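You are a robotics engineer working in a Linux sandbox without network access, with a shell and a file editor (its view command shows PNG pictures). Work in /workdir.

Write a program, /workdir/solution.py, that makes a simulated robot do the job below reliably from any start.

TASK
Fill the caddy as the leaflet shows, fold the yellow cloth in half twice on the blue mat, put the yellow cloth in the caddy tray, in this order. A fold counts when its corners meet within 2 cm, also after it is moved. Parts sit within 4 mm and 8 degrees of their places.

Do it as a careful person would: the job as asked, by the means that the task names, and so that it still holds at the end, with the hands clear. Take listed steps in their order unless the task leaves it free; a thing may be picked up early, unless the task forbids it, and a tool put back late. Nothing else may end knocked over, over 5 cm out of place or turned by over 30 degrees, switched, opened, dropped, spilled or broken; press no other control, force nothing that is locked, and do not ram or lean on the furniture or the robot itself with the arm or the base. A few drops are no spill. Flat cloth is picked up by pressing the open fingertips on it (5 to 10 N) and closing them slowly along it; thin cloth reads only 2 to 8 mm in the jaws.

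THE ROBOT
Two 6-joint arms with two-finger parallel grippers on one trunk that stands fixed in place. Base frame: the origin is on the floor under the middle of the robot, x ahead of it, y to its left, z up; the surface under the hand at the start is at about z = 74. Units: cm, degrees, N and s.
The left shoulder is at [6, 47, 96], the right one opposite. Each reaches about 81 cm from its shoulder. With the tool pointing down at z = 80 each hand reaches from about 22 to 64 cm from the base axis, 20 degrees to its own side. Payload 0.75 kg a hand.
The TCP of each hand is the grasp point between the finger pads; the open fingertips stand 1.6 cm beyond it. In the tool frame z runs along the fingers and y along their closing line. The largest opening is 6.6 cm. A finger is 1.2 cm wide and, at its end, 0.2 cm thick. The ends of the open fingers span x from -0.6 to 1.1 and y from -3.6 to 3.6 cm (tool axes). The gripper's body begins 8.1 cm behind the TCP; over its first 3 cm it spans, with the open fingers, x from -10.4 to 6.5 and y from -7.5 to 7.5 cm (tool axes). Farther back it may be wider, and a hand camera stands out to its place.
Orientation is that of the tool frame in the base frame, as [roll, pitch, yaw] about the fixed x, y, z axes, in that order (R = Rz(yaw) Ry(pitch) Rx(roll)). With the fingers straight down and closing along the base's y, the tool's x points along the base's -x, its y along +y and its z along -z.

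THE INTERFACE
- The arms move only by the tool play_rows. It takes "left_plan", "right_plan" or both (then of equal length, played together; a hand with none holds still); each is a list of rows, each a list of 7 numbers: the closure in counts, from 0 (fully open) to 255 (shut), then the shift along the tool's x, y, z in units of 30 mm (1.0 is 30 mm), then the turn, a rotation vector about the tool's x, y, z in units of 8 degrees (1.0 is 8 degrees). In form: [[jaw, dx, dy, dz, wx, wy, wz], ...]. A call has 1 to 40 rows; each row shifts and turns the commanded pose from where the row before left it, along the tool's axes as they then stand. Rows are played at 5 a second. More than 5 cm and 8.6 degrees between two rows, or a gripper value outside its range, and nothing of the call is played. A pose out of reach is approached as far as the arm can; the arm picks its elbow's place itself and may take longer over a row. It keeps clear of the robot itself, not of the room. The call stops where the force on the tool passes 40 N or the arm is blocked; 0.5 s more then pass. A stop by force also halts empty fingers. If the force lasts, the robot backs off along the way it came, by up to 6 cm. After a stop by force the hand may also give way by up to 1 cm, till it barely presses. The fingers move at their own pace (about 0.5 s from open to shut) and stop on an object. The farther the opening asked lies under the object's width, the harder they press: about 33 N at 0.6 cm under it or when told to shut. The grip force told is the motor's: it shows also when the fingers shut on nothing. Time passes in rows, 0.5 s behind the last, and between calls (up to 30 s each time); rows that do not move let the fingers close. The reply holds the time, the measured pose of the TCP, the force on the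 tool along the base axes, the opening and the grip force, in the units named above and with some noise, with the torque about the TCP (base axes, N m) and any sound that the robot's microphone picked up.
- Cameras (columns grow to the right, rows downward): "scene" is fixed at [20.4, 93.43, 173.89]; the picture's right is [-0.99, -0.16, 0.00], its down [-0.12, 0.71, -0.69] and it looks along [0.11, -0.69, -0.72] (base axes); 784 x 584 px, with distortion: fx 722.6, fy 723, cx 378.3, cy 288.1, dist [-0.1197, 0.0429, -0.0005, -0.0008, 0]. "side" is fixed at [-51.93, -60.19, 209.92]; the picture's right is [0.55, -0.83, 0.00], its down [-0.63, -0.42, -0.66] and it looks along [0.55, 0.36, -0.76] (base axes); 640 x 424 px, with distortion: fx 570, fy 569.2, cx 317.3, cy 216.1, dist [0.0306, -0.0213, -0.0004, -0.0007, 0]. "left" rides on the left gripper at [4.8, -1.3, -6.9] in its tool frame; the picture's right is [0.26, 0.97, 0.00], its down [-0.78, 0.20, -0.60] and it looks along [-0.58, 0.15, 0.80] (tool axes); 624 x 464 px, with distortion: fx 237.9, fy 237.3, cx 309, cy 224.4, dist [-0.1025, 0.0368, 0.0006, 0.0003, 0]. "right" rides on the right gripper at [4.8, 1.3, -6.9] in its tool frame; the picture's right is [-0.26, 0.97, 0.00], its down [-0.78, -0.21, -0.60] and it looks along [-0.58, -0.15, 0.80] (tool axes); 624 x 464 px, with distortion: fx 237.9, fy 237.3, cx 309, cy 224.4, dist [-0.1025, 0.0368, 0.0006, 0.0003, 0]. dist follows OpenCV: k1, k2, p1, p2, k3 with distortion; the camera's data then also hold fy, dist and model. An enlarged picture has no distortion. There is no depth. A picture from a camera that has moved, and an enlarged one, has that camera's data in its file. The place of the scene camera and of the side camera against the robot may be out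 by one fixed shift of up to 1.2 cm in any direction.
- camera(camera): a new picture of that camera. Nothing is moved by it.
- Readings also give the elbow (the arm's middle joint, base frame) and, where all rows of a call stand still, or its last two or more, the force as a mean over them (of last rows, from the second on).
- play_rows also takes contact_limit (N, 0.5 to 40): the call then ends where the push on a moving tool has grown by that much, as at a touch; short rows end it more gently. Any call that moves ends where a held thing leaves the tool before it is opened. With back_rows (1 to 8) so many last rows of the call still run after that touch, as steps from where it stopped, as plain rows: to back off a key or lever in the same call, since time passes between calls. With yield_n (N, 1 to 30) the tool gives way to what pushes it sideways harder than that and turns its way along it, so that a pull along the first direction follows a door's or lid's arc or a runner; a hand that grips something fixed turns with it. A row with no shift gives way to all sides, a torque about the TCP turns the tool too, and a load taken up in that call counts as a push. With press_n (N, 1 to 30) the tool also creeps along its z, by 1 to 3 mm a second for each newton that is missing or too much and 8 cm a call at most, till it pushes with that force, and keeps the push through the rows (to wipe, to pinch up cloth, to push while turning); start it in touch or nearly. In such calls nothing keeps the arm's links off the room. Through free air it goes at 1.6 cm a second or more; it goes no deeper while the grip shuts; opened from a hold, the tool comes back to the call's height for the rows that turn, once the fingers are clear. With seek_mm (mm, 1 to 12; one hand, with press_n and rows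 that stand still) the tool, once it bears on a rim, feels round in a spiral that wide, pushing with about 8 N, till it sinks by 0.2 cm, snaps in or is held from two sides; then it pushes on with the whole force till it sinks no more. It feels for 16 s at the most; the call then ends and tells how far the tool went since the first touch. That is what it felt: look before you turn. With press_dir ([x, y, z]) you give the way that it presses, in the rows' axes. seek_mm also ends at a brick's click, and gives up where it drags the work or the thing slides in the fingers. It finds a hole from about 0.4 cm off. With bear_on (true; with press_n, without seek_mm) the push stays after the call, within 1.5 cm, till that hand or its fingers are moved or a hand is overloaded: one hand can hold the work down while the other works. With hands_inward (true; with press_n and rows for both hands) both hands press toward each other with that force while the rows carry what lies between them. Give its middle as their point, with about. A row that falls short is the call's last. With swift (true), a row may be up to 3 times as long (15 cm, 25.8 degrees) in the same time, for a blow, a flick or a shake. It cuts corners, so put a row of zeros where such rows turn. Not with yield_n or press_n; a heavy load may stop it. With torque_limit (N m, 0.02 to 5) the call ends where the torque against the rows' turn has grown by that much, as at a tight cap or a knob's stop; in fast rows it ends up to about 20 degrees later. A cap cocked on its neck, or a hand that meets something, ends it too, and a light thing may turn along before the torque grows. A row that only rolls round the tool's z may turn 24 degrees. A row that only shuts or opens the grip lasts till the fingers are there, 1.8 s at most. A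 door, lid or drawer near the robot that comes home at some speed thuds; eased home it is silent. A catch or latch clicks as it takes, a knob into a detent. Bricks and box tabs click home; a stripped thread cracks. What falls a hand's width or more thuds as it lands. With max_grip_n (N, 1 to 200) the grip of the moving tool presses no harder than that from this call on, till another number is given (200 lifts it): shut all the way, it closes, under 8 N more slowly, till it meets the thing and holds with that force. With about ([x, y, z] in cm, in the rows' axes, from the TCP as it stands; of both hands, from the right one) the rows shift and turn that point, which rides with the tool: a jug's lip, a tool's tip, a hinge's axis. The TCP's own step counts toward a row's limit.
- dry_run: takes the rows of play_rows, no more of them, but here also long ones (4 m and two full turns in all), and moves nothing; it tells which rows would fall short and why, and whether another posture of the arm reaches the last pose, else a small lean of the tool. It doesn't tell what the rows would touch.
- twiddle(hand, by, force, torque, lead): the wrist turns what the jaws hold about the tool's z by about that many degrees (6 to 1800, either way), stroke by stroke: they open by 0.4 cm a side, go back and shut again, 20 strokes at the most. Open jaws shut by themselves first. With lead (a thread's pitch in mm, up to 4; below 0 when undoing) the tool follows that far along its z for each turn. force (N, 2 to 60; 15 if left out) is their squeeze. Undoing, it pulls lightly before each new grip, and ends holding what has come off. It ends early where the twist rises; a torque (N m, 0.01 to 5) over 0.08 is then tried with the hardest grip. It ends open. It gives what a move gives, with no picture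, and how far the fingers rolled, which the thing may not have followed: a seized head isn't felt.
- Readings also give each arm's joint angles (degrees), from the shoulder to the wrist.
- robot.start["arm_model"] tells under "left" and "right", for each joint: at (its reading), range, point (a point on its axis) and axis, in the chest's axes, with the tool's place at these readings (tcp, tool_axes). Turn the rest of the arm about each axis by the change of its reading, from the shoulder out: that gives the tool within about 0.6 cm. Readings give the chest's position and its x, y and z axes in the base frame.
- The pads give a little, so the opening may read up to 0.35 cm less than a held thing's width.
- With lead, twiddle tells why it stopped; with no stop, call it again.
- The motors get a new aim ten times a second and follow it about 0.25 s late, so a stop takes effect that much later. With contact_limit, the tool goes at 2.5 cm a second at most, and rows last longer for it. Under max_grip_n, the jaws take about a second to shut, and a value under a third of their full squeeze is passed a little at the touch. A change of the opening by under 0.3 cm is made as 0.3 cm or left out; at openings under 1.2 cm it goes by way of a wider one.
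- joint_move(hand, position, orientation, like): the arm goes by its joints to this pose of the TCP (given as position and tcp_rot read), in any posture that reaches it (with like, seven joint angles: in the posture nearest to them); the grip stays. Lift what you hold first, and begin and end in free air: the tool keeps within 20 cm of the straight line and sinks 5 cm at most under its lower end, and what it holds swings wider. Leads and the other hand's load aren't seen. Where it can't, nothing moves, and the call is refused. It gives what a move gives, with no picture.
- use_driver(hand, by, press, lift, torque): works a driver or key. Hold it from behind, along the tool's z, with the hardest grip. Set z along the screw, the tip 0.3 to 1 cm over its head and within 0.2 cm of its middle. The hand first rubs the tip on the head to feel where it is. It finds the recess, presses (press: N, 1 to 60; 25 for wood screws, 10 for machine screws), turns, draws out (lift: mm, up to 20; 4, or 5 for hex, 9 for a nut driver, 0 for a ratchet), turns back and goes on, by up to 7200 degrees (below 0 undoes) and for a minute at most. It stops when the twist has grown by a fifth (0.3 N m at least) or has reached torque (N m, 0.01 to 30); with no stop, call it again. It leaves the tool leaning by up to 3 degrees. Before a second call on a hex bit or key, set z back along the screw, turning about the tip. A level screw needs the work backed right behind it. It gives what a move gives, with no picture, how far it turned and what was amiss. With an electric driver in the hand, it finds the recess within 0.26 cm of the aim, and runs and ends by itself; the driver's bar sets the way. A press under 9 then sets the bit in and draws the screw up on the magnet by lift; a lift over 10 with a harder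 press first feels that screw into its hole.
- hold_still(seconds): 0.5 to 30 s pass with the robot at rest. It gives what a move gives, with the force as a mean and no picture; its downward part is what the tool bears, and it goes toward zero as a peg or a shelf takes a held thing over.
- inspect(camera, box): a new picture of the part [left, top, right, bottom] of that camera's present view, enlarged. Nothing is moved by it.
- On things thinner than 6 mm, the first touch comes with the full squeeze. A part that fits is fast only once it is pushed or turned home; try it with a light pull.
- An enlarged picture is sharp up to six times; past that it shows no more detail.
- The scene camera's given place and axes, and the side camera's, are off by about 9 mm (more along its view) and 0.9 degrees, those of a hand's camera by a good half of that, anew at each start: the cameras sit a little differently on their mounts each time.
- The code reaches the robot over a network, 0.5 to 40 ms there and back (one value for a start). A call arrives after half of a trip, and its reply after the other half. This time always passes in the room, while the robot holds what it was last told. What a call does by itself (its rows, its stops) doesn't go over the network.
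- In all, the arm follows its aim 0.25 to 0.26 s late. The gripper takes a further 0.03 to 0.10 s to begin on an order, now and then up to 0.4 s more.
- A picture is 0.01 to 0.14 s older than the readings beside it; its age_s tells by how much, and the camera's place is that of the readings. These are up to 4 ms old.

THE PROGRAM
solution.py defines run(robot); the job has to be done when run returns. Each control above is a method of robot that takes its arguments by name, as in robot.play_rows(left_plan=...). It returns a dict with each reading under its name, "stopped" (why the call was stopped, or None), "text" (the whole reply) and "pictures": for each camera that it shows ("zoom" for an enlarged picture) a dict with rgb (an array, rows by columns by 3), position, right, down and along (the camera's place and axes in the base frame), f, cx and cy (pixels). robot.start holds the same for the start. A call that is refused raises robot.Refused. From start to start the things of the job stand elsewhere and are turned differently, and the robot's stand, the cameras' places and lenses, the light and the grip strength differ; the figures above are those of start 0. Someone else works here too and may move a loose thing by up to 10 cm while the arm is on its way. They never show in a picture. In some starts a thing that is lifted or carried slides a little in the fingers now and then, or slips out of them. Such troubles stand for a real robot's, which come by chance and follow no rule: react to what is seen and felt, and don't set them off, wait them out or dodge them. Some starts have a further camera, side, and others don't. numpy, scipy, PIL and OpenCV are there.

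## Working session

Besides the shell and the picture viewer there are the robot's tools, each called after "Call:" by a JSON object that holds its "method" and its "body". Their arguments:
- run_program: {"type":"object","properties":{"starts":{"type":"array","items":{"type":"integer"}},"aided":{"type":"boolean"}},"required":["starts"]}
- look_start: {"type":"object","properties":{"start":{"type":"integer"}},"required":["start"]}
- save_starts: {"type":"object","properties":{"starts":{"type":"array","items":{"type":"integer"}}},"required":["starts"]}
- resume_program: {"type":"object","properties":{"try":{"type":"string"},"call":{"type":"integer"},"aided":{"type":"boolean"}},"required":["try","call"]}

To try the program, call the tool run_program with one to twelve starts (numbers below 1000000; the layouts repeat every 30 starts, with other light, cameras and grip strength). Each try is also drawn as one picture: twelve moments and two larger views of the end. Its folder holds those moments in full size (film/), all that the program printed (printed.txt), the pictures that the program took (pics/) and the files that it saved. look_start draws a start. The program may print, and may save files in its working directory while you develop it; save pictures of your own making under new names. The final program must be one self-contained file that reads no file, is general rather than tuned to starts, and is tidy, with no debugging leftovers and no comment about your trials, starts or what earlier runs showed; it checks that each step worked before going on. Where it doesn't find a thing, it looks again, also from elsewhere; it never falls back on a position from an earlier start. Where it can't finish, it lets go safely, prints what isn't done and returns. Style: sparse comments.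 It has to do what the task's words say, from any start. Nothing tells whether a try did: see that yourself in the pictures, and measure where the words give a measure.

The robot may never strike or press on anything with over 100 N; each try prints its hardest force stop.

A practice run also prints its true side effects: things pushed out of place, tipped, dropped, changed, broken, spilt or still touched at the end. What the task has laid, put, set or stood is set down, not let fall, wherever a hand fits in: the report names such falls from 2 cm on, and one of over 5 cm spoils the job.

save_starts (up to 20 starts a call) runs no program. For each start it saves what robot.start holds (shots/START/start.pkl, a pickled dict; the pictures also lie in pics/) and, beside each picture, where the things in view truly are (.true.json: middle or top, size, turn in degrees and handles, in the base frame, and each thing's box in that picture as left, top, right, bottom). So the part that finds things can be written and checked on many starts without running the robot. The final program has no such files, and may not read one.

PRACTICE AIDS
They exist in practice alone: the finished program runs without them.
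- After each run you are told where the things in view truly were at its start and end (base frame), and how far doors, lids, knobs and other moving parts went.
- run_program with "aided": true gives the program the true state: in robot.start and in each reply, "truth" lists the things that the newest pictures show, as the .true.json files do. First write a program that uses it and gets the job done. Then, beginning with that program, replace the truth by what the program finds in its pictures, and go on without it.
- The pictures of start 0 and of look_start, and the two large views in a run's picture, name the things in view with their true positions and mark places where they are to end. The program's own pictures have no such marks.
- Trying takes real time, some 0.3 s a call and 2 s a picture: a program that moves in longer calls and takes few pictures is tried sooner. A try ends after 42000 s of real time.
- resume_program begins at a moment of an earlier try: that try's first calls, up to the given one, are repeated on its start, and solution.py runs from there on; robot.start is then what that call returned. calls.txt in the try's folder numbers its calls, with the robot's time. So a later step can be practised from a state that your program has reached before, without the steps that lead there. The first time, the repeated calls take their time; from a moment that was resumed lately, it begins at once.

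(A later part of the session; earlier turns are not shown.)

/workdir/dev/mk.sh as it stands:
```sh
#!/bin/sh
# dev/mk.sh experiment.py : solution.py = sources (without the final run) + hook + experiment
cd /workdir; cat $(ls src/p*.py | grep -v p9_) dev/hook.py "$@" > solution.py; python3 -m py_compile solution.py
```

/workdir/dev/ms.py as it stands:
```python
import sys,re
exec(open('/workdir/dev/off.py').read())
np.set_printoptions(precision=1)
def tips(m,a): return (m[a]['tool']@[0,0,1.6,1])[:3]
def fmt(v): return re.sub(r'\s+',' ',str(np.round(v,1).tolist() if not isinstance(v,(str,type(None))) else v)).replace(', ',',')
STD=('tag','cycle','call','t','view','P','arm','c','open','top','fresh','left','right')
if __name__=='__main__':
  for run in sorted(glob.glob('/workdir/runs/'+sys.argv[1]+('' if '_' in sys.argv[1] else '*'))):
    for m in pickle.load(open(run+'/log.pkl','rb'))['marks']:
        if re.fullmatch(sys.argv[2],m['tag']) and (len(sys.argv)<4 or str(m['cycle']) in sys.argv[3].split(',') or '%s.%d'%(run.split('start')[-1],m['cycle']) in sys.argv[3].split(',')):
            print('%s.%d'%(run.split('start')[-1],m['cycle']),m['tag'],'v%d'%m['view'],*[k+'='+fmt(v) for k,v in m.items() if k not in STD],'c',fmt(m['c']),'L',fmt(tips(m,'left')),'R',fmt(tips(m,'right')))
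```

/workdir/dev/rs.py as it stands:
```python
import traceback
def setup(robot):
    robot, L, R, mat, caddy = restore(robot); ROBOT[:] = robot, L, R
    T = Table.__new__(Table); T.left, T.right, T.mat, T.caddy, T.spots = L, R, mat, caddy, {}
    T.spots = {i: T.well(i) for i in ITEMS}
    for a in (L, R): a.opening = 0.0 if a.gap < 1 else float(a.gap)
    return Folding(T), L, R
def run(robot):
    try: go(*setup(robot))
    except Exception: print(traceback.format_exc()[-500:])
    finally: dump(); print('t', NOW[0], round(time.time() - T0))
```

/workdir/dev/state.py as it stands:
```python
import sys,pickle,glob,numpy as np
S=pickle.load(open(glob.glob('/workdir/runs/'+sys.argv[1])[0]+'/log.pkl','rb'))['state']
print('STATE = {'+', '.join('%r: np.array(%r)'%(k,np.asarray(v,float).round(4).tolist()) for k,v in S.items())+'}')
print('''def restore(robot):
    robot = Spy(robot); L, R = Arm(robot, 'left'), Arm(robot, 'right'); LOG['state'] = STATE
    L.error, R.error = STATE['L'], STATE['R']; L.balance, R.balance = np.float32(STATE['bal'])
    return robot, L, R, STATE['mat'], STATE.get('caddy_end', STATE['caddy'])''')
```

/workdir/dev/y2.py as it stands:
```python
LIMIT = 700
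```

```bash
cd /workdir; cat src/p7_fold.py
```

```text
# ---------------------------------------------------------------- folding

def excess(values):
    return np.maximum(values, 0).max(-1)


class Folding:
    """The bench is where both hands can spread the cloth: x runs away from its near right corner, y to the left."""

    def __init__(self, table):
        self.table, self.left, self.right = table, table.left, table.right
        self.bench = self.choose_bench()
        self.yaw = self.bench[2]
        self.ahead, self.across = heading(self.yaw), heading(self.yaw + 90)
        self.tried, self.spreads = [], 0

    def choose_bench(self):
        left, right, mat, caddy = self.left, self.right, self.table.mat, self.table.caddy
        spots, options = grid(mat[:2] - CLOTH / 2, 16, 1.0).reshape(-1, 1, 2), []
        for yaw in range(-30, 22, 3):
            def at(*points):
                return spots + placed(np.array([0, 0, yaw]), CLOTH * np.array(points))

            def distance(arm, *points):
                return norm(at(*points) - arm.shoulder[:2])

            off_mat = outside(mat, MAT_SIZE, at(*[(x, y) for x in (0, 0.5, 1) for y in (0, 1)]))
            lean = np.clip((distance(right, (0, 0)) - 57) / 10, 0, 1)
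            lacking = np.max([excess(distance(right, (0, 0)) - 68), excess(distance(right, (0.7, 0)) - 77),
                              excess(24 - distance(left, (0, 1))), excess(distance(left, (0.85, 0.55)) - 70),
                              excess(distance(left, (0.3, 0.5)) - 54), excess(off_mat - 3),
                              excess(28 + 3 * lean - at((0, 0))[..., 0]), excess(28 - at((0, 1))[..., 0]),
                              excess(3.5 - outside(caddy, CADDY_SIZE, at(*[(x / 7, 0) for x in range(8)])))], 0)
            cost = 20 * lacking + np.maximum(off_mat + 2, 0).sum(-1) + 0.3 * excess(distance(right, (0, 0)) - 59)
            options.append((cost.min(), *spots[cost.argmin(), 0], yaw))
        return np.array(min(options)[1:])

    def at(self, x, y, z=0):
        return placed(self.bench, [x, y, MAT_TOP + z])

    def clear(self, arm, tool):
        """The pose, raised until the hand is clear of what stands on the table."""
        options = (shifted(tool, z=z) for z in range(16))
        return next((t for t in options if self.table.room(arm, t, hand_points(2.5)) > 2), tool)

    def stand_by(self):
        arm, rest = self.right, pose((32, -28), 97, 40)
        if norm(arm.pose[:3] - rest[:3]) > 4:
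            arm.move(raised(arm.pose, CLEAR - 4), raised(shifted(arm.pose, -6 * arm.outward(arm.pose)), CLEAR))
            arm.swing(rest)

    def peer(self, arm, point, distance, turn=0):
        """Look at the point from as nearly straight above as the arm can."""
        ahead = arm.outward(point)
        point = point[:2] - 0.1 * distance * heading(bearing(ahead) + turn)
        stances = [facing(at_height(point, TABLE), distance, bearing(ahead) + turn, tilt * ahead)
                   for tilt in range(-10, 61, 5)]
        stance = next((s for s in stances if arm.reaches(s, 58)), within_reach(arm, stances[4]))
        arm.opening = arm.OPEN
        sweep({arm: [raised(arm.pose, min(stance[2], CLEAR)), self.clear(arm, stance)]}, 4)
        return look(arm)

    def find_cloth(self, near, distance=44):
        self.stand_by()
        views, patch = [], None
        for turn, elsewhere in ((0, (14, 14)), (50, (14, -10)), (-50, (14, 38)), (0, None)):
            views.append(self.peer(self.left, near, distance, turn))
            try:
                patch = Patch(views, near)
            except Trouble:
                near = elsewhere and self.at(*elsewhere)
                continue
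            if patch.bare.mean() > 0.97:
                break
            near = (patch.middle + patch.rim[~patch.bare].mean(0)) / 2
        if patch is None:
            raise Trouble("the cloth was not found")
        return patch

    def pinches(self, arm, point, ridge, count=1):
        """The best poses with both fingertips on the point, closing about square to the ridge, with their cost."""
        options, found = [], []
        for turn in range(-40, 41, 8):
            for yaw in (ridge + turn, ridge + turn + 180):
                backward = heading(yaw) @ arm.outward(point) < -0.3
                options += [((turn / 20) ** 2 + (tilt / 40) ** 2 + backward, yaw, tilt) for tilt in range(-24, 49, 4)]
        for cost, yaw, tilt in sorted(options):
            tool = backed(pose(point, MAT_TOP, yaw, tilt * heading(yaw)), TIP)
            if (len(found) < count and arm.stretch(tool) < 60 and arm.reaches(tool, 57.5 + abs(tilt) / 18)
                    and min(self.table.room(arm, shifted(tool, z=z), hand_points(arm.OPEN)) for z in (0, 6)) > 1):
                found.append((cost, tool))
        if not found:
            raise Trouble(f"the {arm.name} hand does not reach the cloth")
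        return found

    def pinch_pair(self, aims):
        """For each arm's point and ridge, a pose that leaves room for the other hand."""
        right, left = self.right, self.left
        first, second = (self.pinches(arm, *aims[arm], 60) for arm in (right, left))
        trees = [KDTree(hand_cloud(right, tool)) for _, tool in first]
        clouds = [np.concatenate([hand_cloud(left, shifted(tool, z=z)) for z in (0, 4, 8)]) for _, tool in second]
        for _, i, j in sorted((a[0] + b[0], i, j) for i, a in enumerate(first) for j, b in enumerate(second)):
            if trees[i].query(clouds[j], distance_upper_bound=2.5)[0].min() > 2.5:
                return {right: first[i][1], left: second[j][1]}
        raise Trouble("there is no room for both hands")

    def carry(self, span, *stops, step=4.5, over=None):
        """Move both hands, this far apart, through stops (x, z) over the bench or another place."""
        left, right = self.left, self.right
        over = np.r_[self.at(0, 2)[:2], self.yaw] if over is None else over
        rights = [self.clear(right, dangling(right, placed(over, [x, 0, MAT_TOP + z]), over[2] + 60)) for x, z in stops]
        lefts = [dangling(left, backed(shifted(tool, span * heading(over[2] + 90)), -TIP)[:3], over[2] - 60)
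                 for tool in rights]
        sweep({right: rights, left: lefts}, step)

    def over_stand(self, span, *stops):
        """Carry through stops (distance, elevation) from the front edge of the robot's own stand."""
        stops = [(0, STAND_TOP - MAT_TOP) + distance * heading(180 - elevation) for distance, elevation in stops]
        self.carry(span, *stops, over=np.array([STAND_FRONT, -span / 2, 0]))

    def straighten(self, span, hang=20.5):
        """A hanging edge keeps the curl of lying and would tuck under. Bending it over an edge takes that out."""
        self.over_stand(span, (hang + 4, 112), *[(hang, elevation) for elevation in (90, 65, 40, 15, 40, 65, 90)],
                        (hang + 5, 104))

    def put_down(self):
        """Lay whatever the hands hold on the mat and draw them back."""
        holders = [arm for arm in (self.right, self.left) if arm.opening == 0]
        if self.right not in holders:
            self.stand_by()
        elif self.left not in holders:
            park(self.left)
        span = min(norm(fingertips(self.left) - fingertips(self.right)) - 1, 24) if len(holders) == 2 else 12
        if holders:
            high = max(fingertips(arm)[2] for arm in holders) - MAT_TOP
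            stops = (18, max(high, 16)), (28, max(high - 8, 16)), (24, min(high, 25)), (12, 11), (1, 3)
            try:
                sweep({arm: [self.clear(arm, dangling(arm, self.at(x, 3 + span * (arm is self.left), z),
                                                      self.yaw - 60 * arm.side)) for x, z in stops]
                       for arm in holders}, 4.5)
            finally:
                release(*holders)
            self.stand_by()

    def take_rim(self, patch):
        """The left hand pinches the top layer at the rim, a little way from the part that trails farthest."""
        left, rim = self.left, patch.rim[::3]
        far = patch.farthest(self.ahead)
        cost = 3 * np.abs(norm(rim - far) - 9) - np.abs((rim - far) @ left_of(unit(far - patch.middle)))
        cost += 50 * (sum(norm(rim - spot) < 3 for spot in self.tried[-2:]) + ~patch.bare[::3]
                      + 3 * (outside(self.table.caddy, CADDY_SIZE, rim) < 6) + 3 * (norm(rim - left.shoulder[:2]) > 69))
        spot = rim[cost.argmin()]
        self.tried.append(spot)
        inward = patch.inward(spot, 3)
        tool = self.pinches(left, spot + 2.0 * inward, bearing(inward))[0][1]
        left.opening = 4.0
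        sweep({left: [shifted(tool, z=12)]}, 4, wait=0)
        pinch(left, tool)
        check_hold(left)

    def find_tip(self, near, way, back, heights):
        views = []
        for turn, z in zip((18, -18, 0), heights):
            aim = way + turn - 8
            tool = pose(near[:2] - back * heading(way + turn), z + 0.17 * back, aim, 80 * heading(aim))
            self.right.swing(self.clear(self.right, tool))
            views.append(look(self.right))
        return lowest_corner(views, fingertips(self.left))

    def take_tip(self):
        """The left hand lets the cloth hang and the right one takes its lowest corner."""
        left, right = self.left, self.right
        top = np.array([38.0, 7.0, 126.0])
        way = bearing(right.outward(top)) + 42
        right.opening = right.OPEN
        sweep({left: [dangling(left, fingertips(left) + [0, 0, 28], left.pose[5]),
                      dangling(left, top, bearing(left.outward(top)))]}, 4, wait=0)
        check_hold(left)
        tip = self.find_tip(top, way, 21, (95, 92, 89))
        mark('length', None, length=norm(tip - top))  # dev
        if norm(tip - top) < CLOTH - 1:
            raise Trouble("the cloth is not held near its edge")
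        turn = wrap(way + 180 - bearing(tip - top))
        turn -= np.clip(turn, -40, 40)
        goal = top + [0, 0, 94 - tip[2]]
        sweep({left: [dangling(left, goal, left.pose[5] + turn)]}, wait=2)
        grasp = self.find_tip(goal + rot([0, 0, turn]) @ (tip - top), way, 13, (94.5, 93, 91))
        check_hold(left)
        mark('tip', None, tip=grasp)  # dev
        if grasp[2] < 88 or not right.reaches(level(grasp, way), 60):
            raise Trouble("the hanging corner is out of reach")
        sweep({right: [level(grasp, way, 7), level(grasp, way)]}, 2)
        right.settle(level(grasp, way), 0.4, 2, height=0.3)
        right.jaws(0, rows=4)
        mark('caught', right)  # dev

    def take_neighbour(self):
        """Dragged between the hands, the cloth trails a corner next to the right hand's. The left one takes that."""
        left, right = self.left, self.right
        span = norm(fingertips(left) - right.pose[:3]) - 1
        self.over_stand(span - 6, (30, 120))
        self.over_stand(span, (19, 115), (17, 60), (28, 12))
        mark('combed')  # dev
        self.over_stand(span, (33, 60), (31, 100))
        self.carry(span, (29, 29), (20, 22), (4, 5), (1, 3))
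        release(left)
        patch = Patch([self.peer(left, self.at(17, 17), 36)], self.at(14, 14))
        corner = patch.farthest(self.ahead)
        inward = patch.inward(corner)
        mark('trail', left, span=span, corner=corner, blunt=patch.bluntness(corner), far=norm(corner - fingertips(right)[:2]))  # dev
        if not (patch.bluntness(corner) < 2.5 and CLOTH - 7 < norm(corner - fingertips(right)[:2]) < CLOTH + 1):
            raise Trouble("no corner trails behind")
        tool = self.pinches(left, corner + 1.6 * inward, bearing(inward))[0][1]
        sweep({left: [shifted(tool, z=12)]}, 4, wait=0)
        pinch(left, tool)
        check_hold(left)

    def spread(self):
        """Hang the cloth from both hands and draw it away over the mat, so that its free corners lie near."""
        span = min(norm(fingertips(self.left) - fingertips(self.right)), SPAN)
        sweep({arm: [dangling(arm, at_height(fingertips(arm), 91), arm.pose[5])] for arm in (self.left, self.right)},
              4, wait=0)
        self.carry(span - 1, (8, 31))
        self.straighten(span)
        self.carry(span, (-4, 31))
        mark('hung')  # dev
        self.carry(span, (-3, 28), (4, 24.5), (12, 17), (21, 7), (26, 2))
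        release(self.left, self.right, way=3 * self.ahead)

    def near_corners(self, patch):
        """The two near corners, if the cloth lies about open."""
        corners = np.array([patch.farthest(side * self.across - self.ahead) for side in (-1, 1)])
        mark('corners', None, corners=corners, blunt=[patch.bluntness(c) for c in corners], width=norm(corners[1] - corners[0]), area=patch.area)  # dev
        wide = CLOTH - 3.5 < norm(corners[1] - corners[0]) < CLOTH + 1.5
        return corners if wide and patch.area > 0.7 * CLOTH ** 2 and max(map(patch.bluntness, corners)) < 4 else None

    def take_corners(self, corners):
        left, right = self.left, self.right
        across = unit(corners[1] - corners[0])
        seen, inwards, sharp = {}, {}, {}
        for arm, corner in zip((right, left), corners):
            patch = Patch([self.peer(left, corner, 20)], corner)
            seen[arm] = patch.farthest(left_of(across) + arm.side * across, corner, 4)
            inwards[arm], sharp[arm] = patch.inward(seen[arm], 3), patch.bluntness(seen[arm], 4) < 1.5
            mark('near', None, blunt=patch.bluntness(seen[arm], 4))  # dev
        tools = self.pinch_pair({arm: (seen[arm] + (P['depth'] if sharp[arm] else 1.6) * way, bearing(way)) for arm, way in inwards.items()})
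        right.opening = right.OPEN
        sweep({left: [shifted(tools[left], z=7)]}, 4, wait=0)
        right.swing(shifted(tools[right], -8 * right.outward(corners[0]), 13))
        sweep({right: [shifted(tools[right], z=7)]})
        for arm in (right, left):
            moved = Patch([look(arm)], seen[arm]).farthest(-inwards[arm], seen[arm], 4) - seen[arm]
            mark('hover', None, corner=seen[arm], moved=moved)  # dev
            trusted = arm is left or norm(moved) > 1.2
            pinch(arm, shifted(tools[arm], moved * trusted), -1.0 * arm.side * across)
            check_hold(arm)
        return all(sharp.values())

    def first_fold(self):
        """Lay the lower half of the hanging cloth down, going away, and come back to its corners."""
        left, right = self.left, self.right
        grips = {right: self.at(2.6, 3.2)[:2], left: self.at(2.6, 3.2 + SPAN)[:2]}
        tools = self.pinch_pair({arm: (grips[arm], self.yaw - arm.side * (90 - P['alpha'])) for arm in grips})

        def stop(arm, x, z):
            return dangling(arm, at_height(grips[arm] + x * self.ahead, MAT_TOP + z), tools[arm][5], tools[arm][3:5])

        def go(*stops, step):
            sweep({arm: [stop(arm, *place) for place in stops] for arm in grips}, step)

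        for hang in (20.5, 19.5, 21.5):
            go((6, 14), (6, CLOTH + 2), step=4)
            self.straighten(SPAN, hang)
            go((-6, CLOTH + 2), step=4)
            mark('hung2')  # dev
            go((-5, CLOTH - 1.3), (2, CLOTH - 5), (12.5, CLOTH - 15.3), step=4)
            go((8, 11.5), (2.5, 7.5), step=2.3)
            corners, flat = {}, True
            for arm, grip in grips.items():
                patch = Patch([look(arm)], grip)
                corners[arm] = patch.farthest(arm.side * self.across - self.ahead, grip, 10)
                flat &= patch.bluntness(corners[arm], 4) < 1.7
                mark('lower', None, corner=corners[arm], blunt=patch.bluntness(corners[arm], 4))  # dev
            if flat and abs(norm(corners[left] - corners[right]) - CLOTH) < 1.5:
                break
        else:
            self.spread()
            raise Trouble("the lower half of the cloth does not lie flat")
        across = unit(corners[left] - corners[right])
        grips = {arm: corners[arm] - P['in1'] * left_of(across) - (P['out'] * arm.side + P['bias1']) * across for arm in grips}
        taut = max(norm(grips[left] - grips[right]) - (CLOTH - 3.0), 0)
        grips = {arm: grip - taut / 2 * arm.side * self.across for arm, grip in grips.items()}
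        go((1, 4), (0, 1.2), step=1.5)
        go((0, 0.8), step=1)
        mark('placed', left, grips=np.array([grips[right], grips[left]]))  # dev
        release(left, right)

    def crease_grasp(self, crease, yaw):
        """Roll and tilt with which the right hand can slip a finger under the crease, or None."""
        hand = hand_points(3.4)
        for roll, tilt in ((42, 12), (42, 22), (36, 12), (36, 22), (42, 32), (36, 32), (30, 32), (30, 40)):
            tools = [scooping(crease + x * heading(yaw + 90), 0, yaw, roll, tilt) for x in (-1.5, 1.6)]
            if all(self.right.reaches(t, 59.5) for t in tools) and self.table.room(self.right, tools[0], hand) > 0.5:
                return roll, tilt
        return None

    def choose_lay(self, yaw):
        """Where on the mat the second crease is to lie, so that both hands get there."""
        spots = grid(self.table.mat, 20, 1.0).reshape(-1, 2)
        outline = placed(np.array([0, 0, yaw]), [(x, y) for x in (-7.4, 7.4) for y in (-1, 15)])
        off_mat = outside(self.table.mat, MAT_SIZE, spots[:, None] + outline).max(1)
        wrist = spots + 21.6 * np.sin(np.radians(P['roll'])) * heading(yaw - 90)
        reach = norm(spots - self.right.shoulder[:2])
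        cost = (np.maximum(off_mat + 3.5, 0) ** 2 + np.maximum(norm(wrist - self.left.shoulder[:2]) - 58, 0) ** 2
                + np.maximum(reach - 71, 0) ** 2 + 0.1 * reach
                + 0.1 * np.maximum(10 - outside(self.table.caddy, CADDY_SIZE, spots), 0) ** 2)
        for spot in spots[cost.argsort()[:200]]:
            if all(self.crease_grasp(spot + x * heading(yaw + 90), yaw) for x in (-1, 1)):
                return spot
        raise Trouble("no place on the mat suits both hands")

    def second_fold(self):
        """Lift the strip by its middle, so that its halves hang together, and lay them down sideways."""
        left = self.left
        strip = self.find_cloth(self.at(8, 15), 30)
        ends = np.array([strip.farthest(side * self.across - self.ahead) for side in (-1, 1)])
        yaw = self.yaw + wrap(cv2.minAreaRect(np.float32(strip.rim))[2] - self.yaw, 90)
        ahead, across = heading(yaw), heading(yaw + 90)
        mark('strip', None, ends=ends, yaw=yaw, size=np.array([strip.extent(ahead), strip.extent(across)]), area=strip.area, middle=strip.middle)  # dev
        if abs(strip.extent(ahead) - CLOTH / 2) > 2 or abs(strip.extent(across) - CLOTH) > 2.5:
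            raise Trouble("the first fold is not even")
        yaw = bearing(ends[1] - ends[0]) - 90 + P['skew']
        middle = ends.mean(0) + ((strip.middle - ends.mean(0)) @ heading(yaw)) * heading(yaw) + P['bias2'] * across
        tool = rolled(at_height(middle, MAT_TOP + 0.2), yaw)
        crease = self.choose_lay(yaw)
        sweep({left: [shifted(tool, z=8)]}, 4, wait=0)
        pinch(left, tool)
        if left.gap < 0.27:
            raise Trouble("the pinch missed the strip's lower layer")

        def stop(y, z, roll=0):
            return rolled(at_height(crease + (y + 2.5) * across, MAT_TOP + z), yaw, roll)

        sweep({left: [shifted(tool, z=15)]}, 2)
        mark('draped', left)  # dev
        sweep({left: [stop(P['run'], 15), stop(P['run'], 13.2)]}, 2)
        mark('over', left)  # dev
        sweep({left: [stop(9, P['skim']), stop(5, 7, P['roll'] / 5), stop(1.5, 3.3, P['roll'] * 0.7), stop(0, P['low'], P['roll'])]}, P['speed'])
        mark('down', left, crease=crease)  # dev
        check_hold(left)
        left.jaws(1.6)
        left.move(shifted(left.pose, -P['push'] * across, 3), shifted(left.pose, -P['push'] * across, 6), step=1.5)
        return crease + 7 * across, yaw

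    def store(self, near, yaw):
        """Take the folded cloth by its second crease and draw it low over the wall into the tray."""
        right, caddy = self.right, self.table.caddy
        square = Patch([self.peer(self.left, near, 26)], near, MAT_TOP + 0.7)
        yaw += wrap(cv2.minAreaRect(np.float32(square.rim))[2] - yaw, 90)
        ahead, across = heading(yaw), heading(yaw + 90)
        band = square.points[np.abs((square.points - square.middle) @ ahead) < 1]
        crease = square.middle + ((band - square.middle) @ across).min() * across
        lean = self.crease_grasp(crease, yaw)
        mark('square', None, yaw=yaw, size=np.array([square.extent(ahead), square.extent(across)]), area=square.area, crease=crease, lean=lean)  # dev
        if max(abs(square.extent(way) - CLOTH / 2) for way in (ahead, across)) > 3:
            raise Trouble("the second fold is not even")
        if lean is None:
            raise Trouble("the right hand does not reach the folded cloth")
        park(self.left)
        right.opening = 3.4

        def low(y, z):
            return scooping(crease + y * across, z, yaw, *lean)

        right.swing(low(-3, 12))
        sweep({right: [low(-1.5, 1.2)]})
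        right.settle(low(-1.5, 0.15), 0.3, 3, height=0.12)
        sweep({right: [low(P['deep'], 0)]}, 1)
        mark('under', right, tool=low(P['deep'], 0))  # dev
        rows = []
        for right.opening in np.linspace(3.4, 0, 5)[1:]:
            rows.append(right.row((0, -0.07, 0, 0, 0, 0)))
        right.play(rows + [right.row()] * 2)
        sweep({right: [shifted(right.pose, z=2)]}, 1)
        mark('taken', right)  # dev
        check_hold(right)

        def over(u, z):
            return rolled(placed(caddy, [u, -3.3, TABLE + z]), caddy[2] + 90, *lean)

        sweep({right: [over(-15, 4.5), over(-8, 4), over(0, 2.7), over(5.5, 1.8)]}, 1.5)
        mark('in', right)  # dev
        check_hold(right)
        right.jaws(1.6)
        right.move(shifted(right.pose, 3 * heading(caddy[2]), 3), shifted(right.pose, 4 * heading(caddy[2]), 12), step=1.5)
        self.peer(right, placed(caddy, [0, -3]), 26)
        mark('stored', None)  # dev

    def fold_and_store(self):
        for _ in range(5):
            patch = self.find_cloth(self.at(12, 14)[:2])
            corners = self.near_corners(patch)
            if corners is None or self.spreads > 4:
                self.take_rim(patch)
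                self.take_tip()
                self.take_neighbour()
                self.spreads = 0
            else:
                self.spreads += 1
                if self.take_corners(corners):
                    break
            self.spread()
        else:
            raise Trouble("the cloth does not lie open")
        self.first_fold()
        self.store(*self.second_fold())
```

```bash
cd /workdir; ls runs | tail -20
```

```text
023_start0
024_start0
025_start0
026_start0
027_start0
028_start0
029_start0
030_start0
031_start3
032_start16
032_start2
032_start21
032_start3
033_start3
034_start3
035_start0
036_start0
037_start0
038_start0
039_start0
```

```bash
cd /workdir; python3 dev/state.py '039_start0' > dev/st.py; cat dev/st.py | cut -c1-200; dev/mk.sh dev/st.py dev/rs.py dev/cy.py dev/y2.py; cat dev/off.py
```

```text
STATE = {'L': np.array([0.0129, -0.4753, 0.2546, 1.5477, 0.057, -0.68, 0.0401, 0.0586, 0.0628, 0.1828, 0.3261, -0.1682, 0.2585, 0.4449, 0.7076, -0.6542, -0.2691]), 'R': np.array([0.2662, 0.1299, 0.055
def restore(robot):
    robot = Spy(robot); L, R = Arm(robot, 'left'), Arm(robot, 'right'); LOG['state'] = STATE
    L.error, R.error = STATE['L'], STATE['R']; L.balance, R.balance = np.float32(STATE['bal'])
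    return robot, L, R, STATE['mat'], STATE.get('caddy_end', STATE['caddy'])
import sys, glob, pickle, os
sys.path.insert(0,'/workdir/dev')
exec(''.join(open(f).read() for f in sorted(glob.glob('/workdir/src/p*.py'))))
from mont import mont
import truth as TR
np.set_printoptions(precision=2,suppress=True,linewidth=200)
class Rb: pass
def load(run, state=True):
    run = sorted(glob.glob('/workdir/runs/'+run))[-1]
    D=pickle.load(open(run+'/log.pkl','rb')); rb=Rb(); rb.start=D['start']
    arms={n:Arm(rb,n) for n in ('left','right')}
    if state and 'state' in D: arms['left'].error=D['state']['L']; arms['right'].error=D['state']['R']
    if state and 'bal' in D.get('state',{}): arms['left'].balance,arms['right'].balance=D['state']['bal']
    fs=[f for f in sorted(glob.glob(run+'/pics/*.png')) if '/000_' not in f][-len(D['views']):]
    def view(i):
        l=D['views'][i]; a=arms[l['cam']]; a.note(l['reply'])
        v=View(a,dict(l['pic'],rgb=cv2.imread(fs[i])[...,::-1].copy())); v.call=l['call']; v.truth={t['name']:t for t in l['reply'].get('truth') or []}; v.tool=a.tool; v.log=l; v.file=fs[i]
        return v
    D.update(arms=arms,view=view,n=len(D['views']),files=fs,run=run)
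    return D
def bgr(v): return cv2.imread(v.file)
def dots(im,px,col=(0,0,255),r=1,k=1):
    for p in np.reshape(px,(-1,2)):
        if np.abs(p).max()<5000: cv2.circle(im,(int((p[0]*k+(k-1)/2)*16),int((p[1]*k+(k-1)/2)*16)),int(r*16),col,-1,cv2.LINE_AA,4)
def top(D,i,centre,half=22,cell=.07,z=74.35):
    l=D['views'][i]; sp=grid((0,0),half,cell); sp=np.stack([centre[0]-sp[...,1],centre[1]-sp[...,0]],-1)
    if l['cam'] in D['arms']: v=D['view'](i); cam=v.frame
    else: v=View(D['arms']['left'],dict(l['pic'],rgb=cv2.imread(D['files'][i]))); cam=v.reading
    im=np.uint8(sample(cv2.imread(D['files'][i]),v.project(at_height(sp,z),cam)))
    for t in l['reply'].get('truth') or []:
        if t['name']=='yellow cloth':
            for n,c in enumerate(t['own_corners']):
                p=(int((centre[1]-c[1]+half)/cell),int((centre[0]-c[0]+half)/cell)); cv2.circle(im,p,2,(0,0,255),-1); cv2.putText(im,str(n),p,0,.5,(0,0,255))
    return im
def marked(D,i):
    im=cv2.imread(D['files'][i])
    if D['views'][i]['cam'] in D['arms']:
        v=D['view'](i)
        if 'yellow cloth' in v.truth: dots(im,v.project(np.array(v.truth['yellow cloth']['own_corners'])),(0,0,255),2.5)
    return im
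```

Call:
{"method": "resume_program", "body": {"try": "039_start0", "call": 119, "aided": true}}

```text
start 0: the program ran to its end; ended at 483 s after 158 calls; force stops 0; side effects: none; picture: runs/040_start0/film.png
truly, at the start (base frame, cm): air duster middle [32.5, -5.3, 79.9], turned -26.0 degrees; putty pot middle [27.5, -19.3, 76.8], turned 145.0 degrees; screen spray middle [33.4, -12.1, 79.3], turned 169.0 degrees; swab tube middle [28.5, -10.8, 78.0], turned -97.0 degrees; keyboard brush middle [26.7, -27.7, 77.8], turned -112.0 degrees; yellow cloth middle [53.8, 16.8, 76.0], its own corners [[41.8, 19.5, 75.6], [45.9, 15.8, 74.3], [55.4, 5.0, 74.3], [58.7, 21.7, 77.6]], 29% lying open; blue mat top [50.5, 17.5, 74.2], turned -100.0 degrees; caddy tray top [46.5, -17.3, 74.4], turned -100.0 degrees; caddy middle [49.5, -17.8, 75.5], turned -100.0 degrees
truly, at the end (base frame, cm): air duster middle [60.3, -11.9, 80.3], turned -81.0 degrees; putty pot middle [59.3, -17.2, 77.2], turned 153.0 degrees; screen spray middle [58.5, -22.1, 79.7], turned -127.0 degrees; swab tube middle [28.5, -10.8, 78.0], turned -97.0 degrees; keyboard brush middle [26.7, -27.7, 77.8], turned -112.0 degrees; yellow cloth middle [44.9, 12.0, 75.0], its own corners [[37.7, 22.6, 77.0], [56.5, 17.7, 77.5], [30.0, 9.4, 74.4], [55.8, 16.0, 76.3]], 35% lying open; blue mat top [50.5, 17.5, 74.2], turned -100.0 degrees; caddy tray top [45.5, -18.1, 74.4], turned -100.0 degrees; caddy middle [48.5, -18.6, 75.5], turned -100.0 degrees; fan carton middle [50.7, 51.4, 75.2], turned -93.0 degrees; white spares box right front ear middle [47.6, 60.8, 74.1], turned to -0.0 degrees (shut 90.0, open 0.0); white spares box right side middle [57.3, 59.1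, 74.1], turned to 0.0 degrees (shut 90.0, open 0.0); white spares box inner wall middle [45.0, 73.7, 74.1], turned to 0.0 degrees (shut 90.0, open 0.0); white spares box wall top middle [47.5, 73.3, 74.1], turned to -0.0 degrees (shut 90.0, open 0.0)
truly, parts that move: white spares box right front ear turns from 90 (shut) to 0 (open) degrees: -0 at the start, -0 to -0 on the way, -0 at the end; white spares box right side turns from 90 (shut) to 0 (open) degrees: 0 at the start, 0 to 0 on the way, 0 at the end; white spares box right back ear turns from 90 (shut) to 0 (open) degrees: 0 at the start, 0 to 0 on the way, 0 at the end; white spares box right lid wing turns from 90 (shut) to 0 (open) degrees: 0 at the start, 0 to 0 on the way, 0 at the end; white spares box inner wall turns from 90 (shut) to 0 (open) degrees: 0 at the start, 0 to 0 on the way, 0 at the end; white spares box wall top turns from 90 (shut) to 0 (open) degrees: -0 at the start, -0 to -0 on the way, -0 at the end; white spares box front wall turns from 90 (shut) to 0 (open) degrees: -0 at the start, -0 to -0 on the way, -0 at the end
length length trail t 483.2 952
```

```bash
cd /workdir; python3 dev/ms.py 040 '.*' | sed 's/ L \[.*//' | cut -c1-260
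```

```text
0.1 corners v2 corners=[[44.9,14.8],[42.8,19.6]] blunt=[5.0,1.5] width=5.3 area=246.4 c [[41.8,19.5,75.6],[45.9,15.8,74.3],[55.4,5.0,74.3],[58.7,21.7,77.6]]
0.1 pressed v3 tool=[57.5,25.1,75.8,0.0,-0.0,-72.5] c [[41.7,19.6,75.6],[45.9,15.8,74.3],[55.5,5.2,74.3],[58.9,21.5,75.7]]
0.1 pinched v4 c [[41.8,19.5,75.5],[45.9,15.8,74.3],[55.5,5.2,74.3],[57.4,22.4,78.7]]
0.1 length v7 length=35.1 c [[33.2,5.9,101.5],[42.4,4.1,89.1],[38.0,7.1,99.2],[35.8,4.6,126.3]]
0.1 tip v10 tip=[41.5,2.6,93.6] c [[33.8,7.2,104.9],[41.6,2.2,92.5],[38.7,6.7,102.6],[35.7,5.0,129.4]]
0.1 caught v11 c [[33.5,6.3,105.0],[41.1,3.9,92.4],[38.3,6.9,102.5],[35.8,4.9,129.4]]
0.1 combed v12 c [[8.5,2.0,83.5],[-10.5,-18.8,87.8],[7.3,-1.9,85.0],[-11.2,16.2,87.8]]
0.1 trail v14 span=35.2 corner=[55.0,21.3] blunt=2.0 far=26.4 c [[55.2,20.6,74.3],[32.3,5.2,77.0],[52.8,17.2,74.3],[38.1,40.1,74.8]]
0.1 pressed v15 tool=[53.4,21.6,75.8,0.0,-0.0,352.1] c [[55.3,20.3,74.3],[32.3,5.2,77.0],[53.1,17.0,74.2],[38.1,40.1,74.8]]
0.1 pinched v16 c [[54.7,20.5,77.1],[32.3,5.2,77.0],[52.9,20.2,75.1],[39.0,40.9,74.5]]
0.1 hung v17 c [[34.1,29.1,106.2],[28.8,7.1,104.1],[33.7,30.9,103.7],[34.2,31.1,81.2]]
0.1 corners v21 corners=[[57.1,-0.2],[43.3,31.1]] blunt=[2.9,2.9] width=34.2 area=362.8 c [[67.8,23.0,74.3],[58.6,-0.7,74.3],[63.8,23.7,74.3],[44.2,29.5,74.3]]
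0.1 pressed v22 tool=[60.5,16.1,75.7,15.5,-3.9,346.0] c [[68.1,23.4,74.7],[58.3,-0.9,74.3],[63.3,23.6,74.3],[44.2,29.5,74.3]]
0.1 pinched v23 c [[68.3,22.3,74.6],[58.5,1.2,74.3],[66.3,21.8,74.3],[44.0,29.7,74.3]]
0.1 length v26 length=24.4 c [[41.9,1.2,118.7],[39.2,2.1,112.3],[39.9,1.3,119.0],[31.7,13.5,102.2]]
0.1 fail v26 why=the cloth is not held near its edge c [[41.9,1.2,118.7],[39.2,2.1,112.3],[39.9,1.3,119.0],[31.7,13.5,102.2]]
0.2 corners v28 corners=[[34.9,15.7],[37.9,25.1]] blunt=[1.3,5.9] width=9.9 area=191.8 c [[45.4,12.6,76.2],[43.8,13.0,76.2],[44.4,15.3,75.3],[51.2,21.2,74.3]]
0.2 pressed v29 tool=[46.0,25.1,75.8,-0.0,-0.0,-110.0] c [[45.4,12.3,75.4],[43.9,12.7,75.7],[44.4,15.1,75.1],[51.4,21.1,74.3]]
0.2 pinched v30 c [[45.0,12.2,75.7],[43.5,12.7,75.9],[44.2,15.0,75.3],[50.6,21.8,74.3]]
0.2 length v33 length=25.8 c [[44.3,7.3,115.6],[36.3,3.3,102.3],[42.1,7.5,114.3],[37.5,6.5,117.9]]
0.2 fail v33 why=the cloth is not held near its edge c [[44.3,7.3,115.6],[36.3,3.3,102.3],[42.1,7.5,114.3],[37.5,6.5,117.9]]
0.3 corners v35 corners=[[35.7,15.7],[34.9,20.6]] blunt=[4.2,1.1] width=4.9 area=174.1 c [[50.8,12.9,76.1],[54.7,15.6,75.2],[52.0,14.3,74.9],[44.2,21.2,74.6]]
0.3 pressed v36 tool=[47.0,11.7,75.8,0.0,-0.0,311.9] c [[50.6,12.6,75.4],[54.7,15.6,75.2],[52.2,13.8,75.4],[44.2,21.2,74.6]]
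0.3 pinched v37 c [[49.9,11.7,75.4],[54.7,15.4,75.2],[52.1,14.0,75.7],[44.2,21.2,74.6]]
0.3 length v40 length=35.1 c [[39.5,4.7,125.7],[32.8,1.3,105.0],[35.4,5.8,89.9],[39.5,9.5,100.3]]
0.3 tip v43 tip=[38.3,6.6,94.1] c [[41.2,5.9,128.1],[41.6,-1.0,108.0],[38.1,6.0,92.8],[36.0,10.0,102.6]]
0.3 caught v44 c [[41.2,5.9,128.1],[41.6,-1.0,108.0],[38.3,5.7,92.8],[35.9,10.1,102.6]]
0.3 combed v45 c [[-6.6,16.0,86.9],[5.6,3.8,83.9],[-10.1,-17.5,91.0],[6.0,2.1,84.2]]
0.3 trail v47 span=34.5 corner=[52.2,21.6] blunt=2.5 far=24.3 c [[42.3,42.4,76.7],[50.8,22.2,74.3],[32.5,5.6,80.1],[50.3,19.8,75.3]]
0.3 fail v47 why=no corner trails behind c [[42.3,42.4,76.7],[50.8,22.2,74.3],[32.5,5.6,80.1],[50.3,19.8,75.3]]
```

```bash
cd /workdir; grep MARK runs/040_start0/log.txt | cut -c1-60 | tr '\n' ';' | sed 's/MARK //g; s/{[^;]*;/;/g'; echo; wc -l runs/039_start0/calls.txt; python3 dev/tg.py 040 'corners|pressed|length|trail|hung' 5
```

```text
[8 205 159] corners 6.60 6.57 ;[13 211 171] pressed 4.00 6.57 ;[16 219 201] pinched 0.09 6.57 ;[23 232 243] length 0.09 6.57 ;[30 240 264] tip 0.09 6.57 ;[33 254 297] caught 0.09 0.19 ;[36 261 320] combed 0.06 0.19 ;[43 275 360] trail 6.60 0.19 ;[48 280 377] pressed 6.60 0.19 ;[51 285 393] pinched 0.22 0.19 ;[56 297 432] hung 0.22 0.22 ;[69 320 460] corners 6.60 2.51 ;[74 326 471] pressed 4.00 2.51 ;[77 330 491] pinched 0.25 2.51 ;[84 344 537] length 0.25 6.57 ;[84 344 537] fail 0.25 6.57 ;[93 362 585] corners 6.54 6.57 ;[98 371 601] pressed 3.94 6.57 ;[101 380 641] pinched 0.31 6.57 ;[108 394 696] length 0.28 6.57 ;[108 394 696] fail 0.28 6.57 ;[117 412 746] corners 6.60 6.57 ;[122 419 762] pressed 4.00 6.57 ;[125 423 782] pinched 0.22 6.57 ;[132 436 822] length 0.22 6.57 ;[139 444 846] tip 0.22 6.57 ;[142 449 859] caught 0.22 0.12 ;[145 456 881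] combed 0.22 0.12 ;[152 470 922] trail 6.60 0.12 ;[152 470 922] fail 6.60 0.12 ;
462 runs/039_start0/calls.txt
16
```

View /workdir/view/a.png

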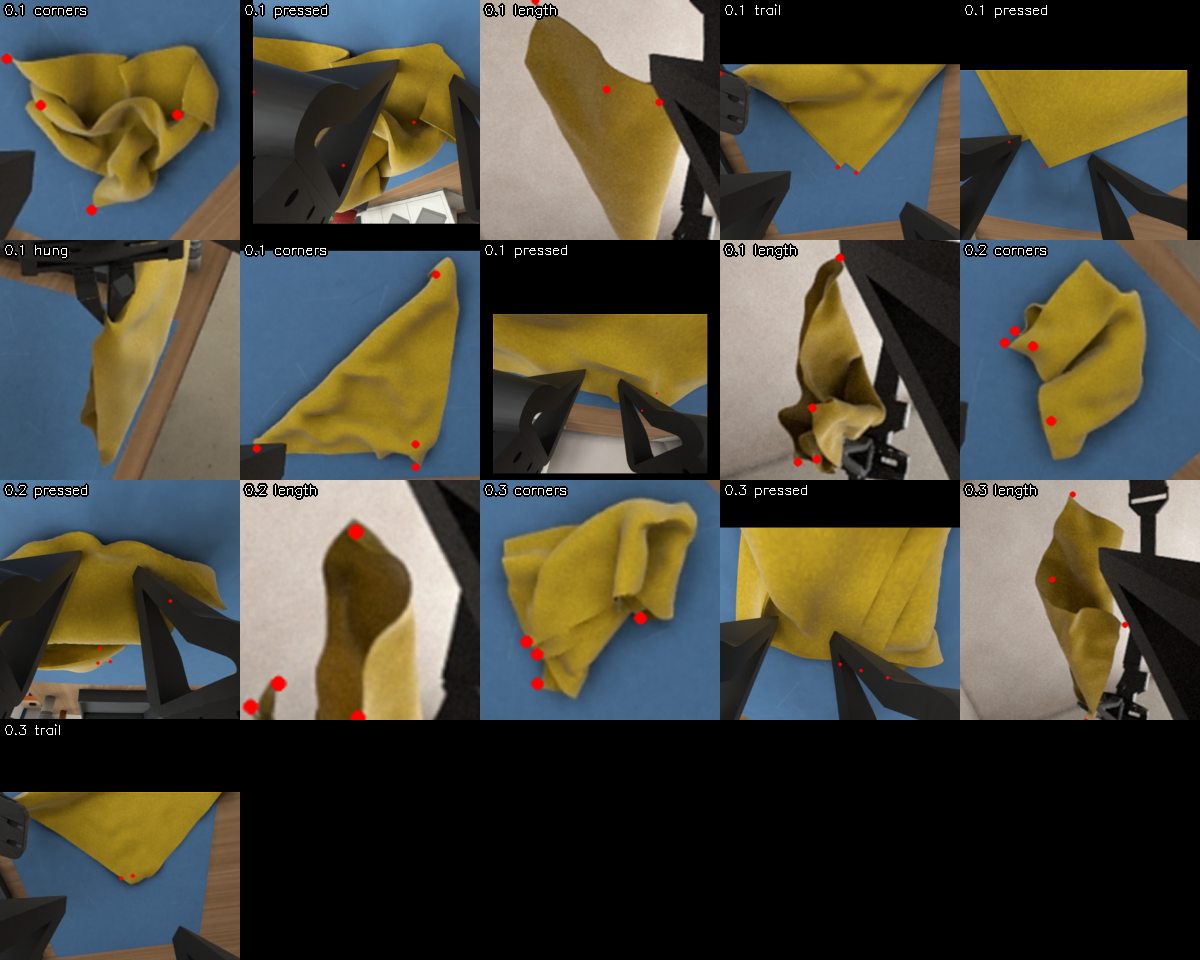

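```bash
cd /workdir; grep MARK runs/039_start0/log.txt | cut -c1-40 | tr '\n' ';' | sed 's/MARK //g; s/{[^;]*;/;/g'; echo; sed -n '1,3p;270,285p;460,462p' runs/039_start0/calls.txt | cut -c1-110; tail -1 runs/039_start0/log.txt | cut -c1-100
```

```text
[8 270 12] corners 6.60 6.60 ;[13 276 20] pressed 3.97 6.60 ;[16 285 42] pinched 0.00 6.60 ;[16 285 42] fail 0.00 6.60 ;[25 302 59] corners 6.57 6.60 ;[30 309 73] pressed 3.97 6.60 ;[33 317 104] pinched 0.65 6.60 ;[40 331 145] length 0.62 6.60 ;[47 339 169] tip 0.62 6.60 ;[47 339 169] fail 0.62 6.60 ;[58 361 218] corners 6.60 6.60 ;[63 367 229] pressed 4.03 6.60 ;[66 371 243] pinched 0.19 6.60 ;[73 385 279] length 0.19 6.60 ;[80 392 297] tip 0.15 6.60 ;[83 398 309] caught 0.15 0.12 ;[86 405 331] combed 0.15 0.12 ;[93 419 368] trail 6.54 0.09 ;[98 424 381] pressed 6.54 0.09 ;[101 433 408] pinched 0.19 0.09 ;[106 444 436] hung 0.19 0.06 ;[119 467 459] corners 6.60 2.48 ;[119 467 459] fail 6.60 2.48 ;[127 477 468] corners 6.60 2.48 ;[133 485 478] pressed 4.00 2.48 ;[136 489 489] pinched 0.25 2.48 ;[143 503 526] length 0.25 6.57 ;[150 510 543] tip 0.25 6.57 ;[153 515 553] caught 0.25 0.15 ;[156 522 579] combed 0.25 0.15 ;[163 535 628] trail 6.54 0.15 ;[168 541 646] pressed 6.57 0.15 ;[171 545 659] pinched 0.19 0.15 ;[176 557 692] hung 0.19 0.15 ;[187 576 713] corners 6.60 2.48 ;[187 576 713] fail 6.60 2.48 ;[193 585 720] corners 6.60 2.48 ;[198 593 730] pressed 4.00 2.48 ;[201 597 743] pinched 0.19 2.48 ;[208 611 775] length 0.19 6.60 ;[215 618 791] tip 0.19 6.60 ;[220 626 809] caught 0.19 0.09 ;[223 633 831] combed 0.19 0.09 ;[230 647 871] trail 6.54 0.00 ;[230 647 871] fail 6.54 0.00 ;[242 670 902] corners 6.54 2.51 ;[247 676 911] pressed 3.97 2.51 ;[250 684 948] pinched 0.22 2.51 ;[257 699 982] length 0.22 6.60 ;[264 706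 999] tip 0.22 6.60 ;[267 712 1011] caught 0.22 0.15 ;[270 719 1032] combed 0.22 0.15 ;[277 732 1071] trail 6.60 0.15 ;[282 738 1082] pressed 6.60 0.15 ;[286 748 1106] pinched 0.25 0.15 ;[291 759 1134] hung 0.22 0.15 ;[304 782 1158] corners 6.54 2.48 ;[304 782 1158] fail 6.54 2.48 ;
1 2.2 s play_rows
2 3.9 s play_rows
3 4.0 s camera
270 457.4 s play_rows
271 457.4 s camera
272 460.1 s play_rows
273 460.1 s camera
274 463.9 s play_rows
275 464.0 s camera
276 466.6 s play_rows
277 466.6 s camera
278 468.2 s play_rows
279 468.2 s camera
280 470.9 s play_rows
281 470.9 s camera
282 474.8 s play_rows
283 474.8 s camera
284 477.3 s play_rows
285 477.3 s camera
460 779.8 s camera
461 782.3 s play_rows
462 782.4 s camera
[304 782 1158] MARK fail 6.54 2.48 {'why': 'the cloth does not lie open'}
```

```bash
cd /workdir; echo "LIMIT = 10" > dev/y2.py; dev/mk.sh dev/st.py dev/rs.py dev/cy.py dev/y2.py
```

```text
(no output)
```

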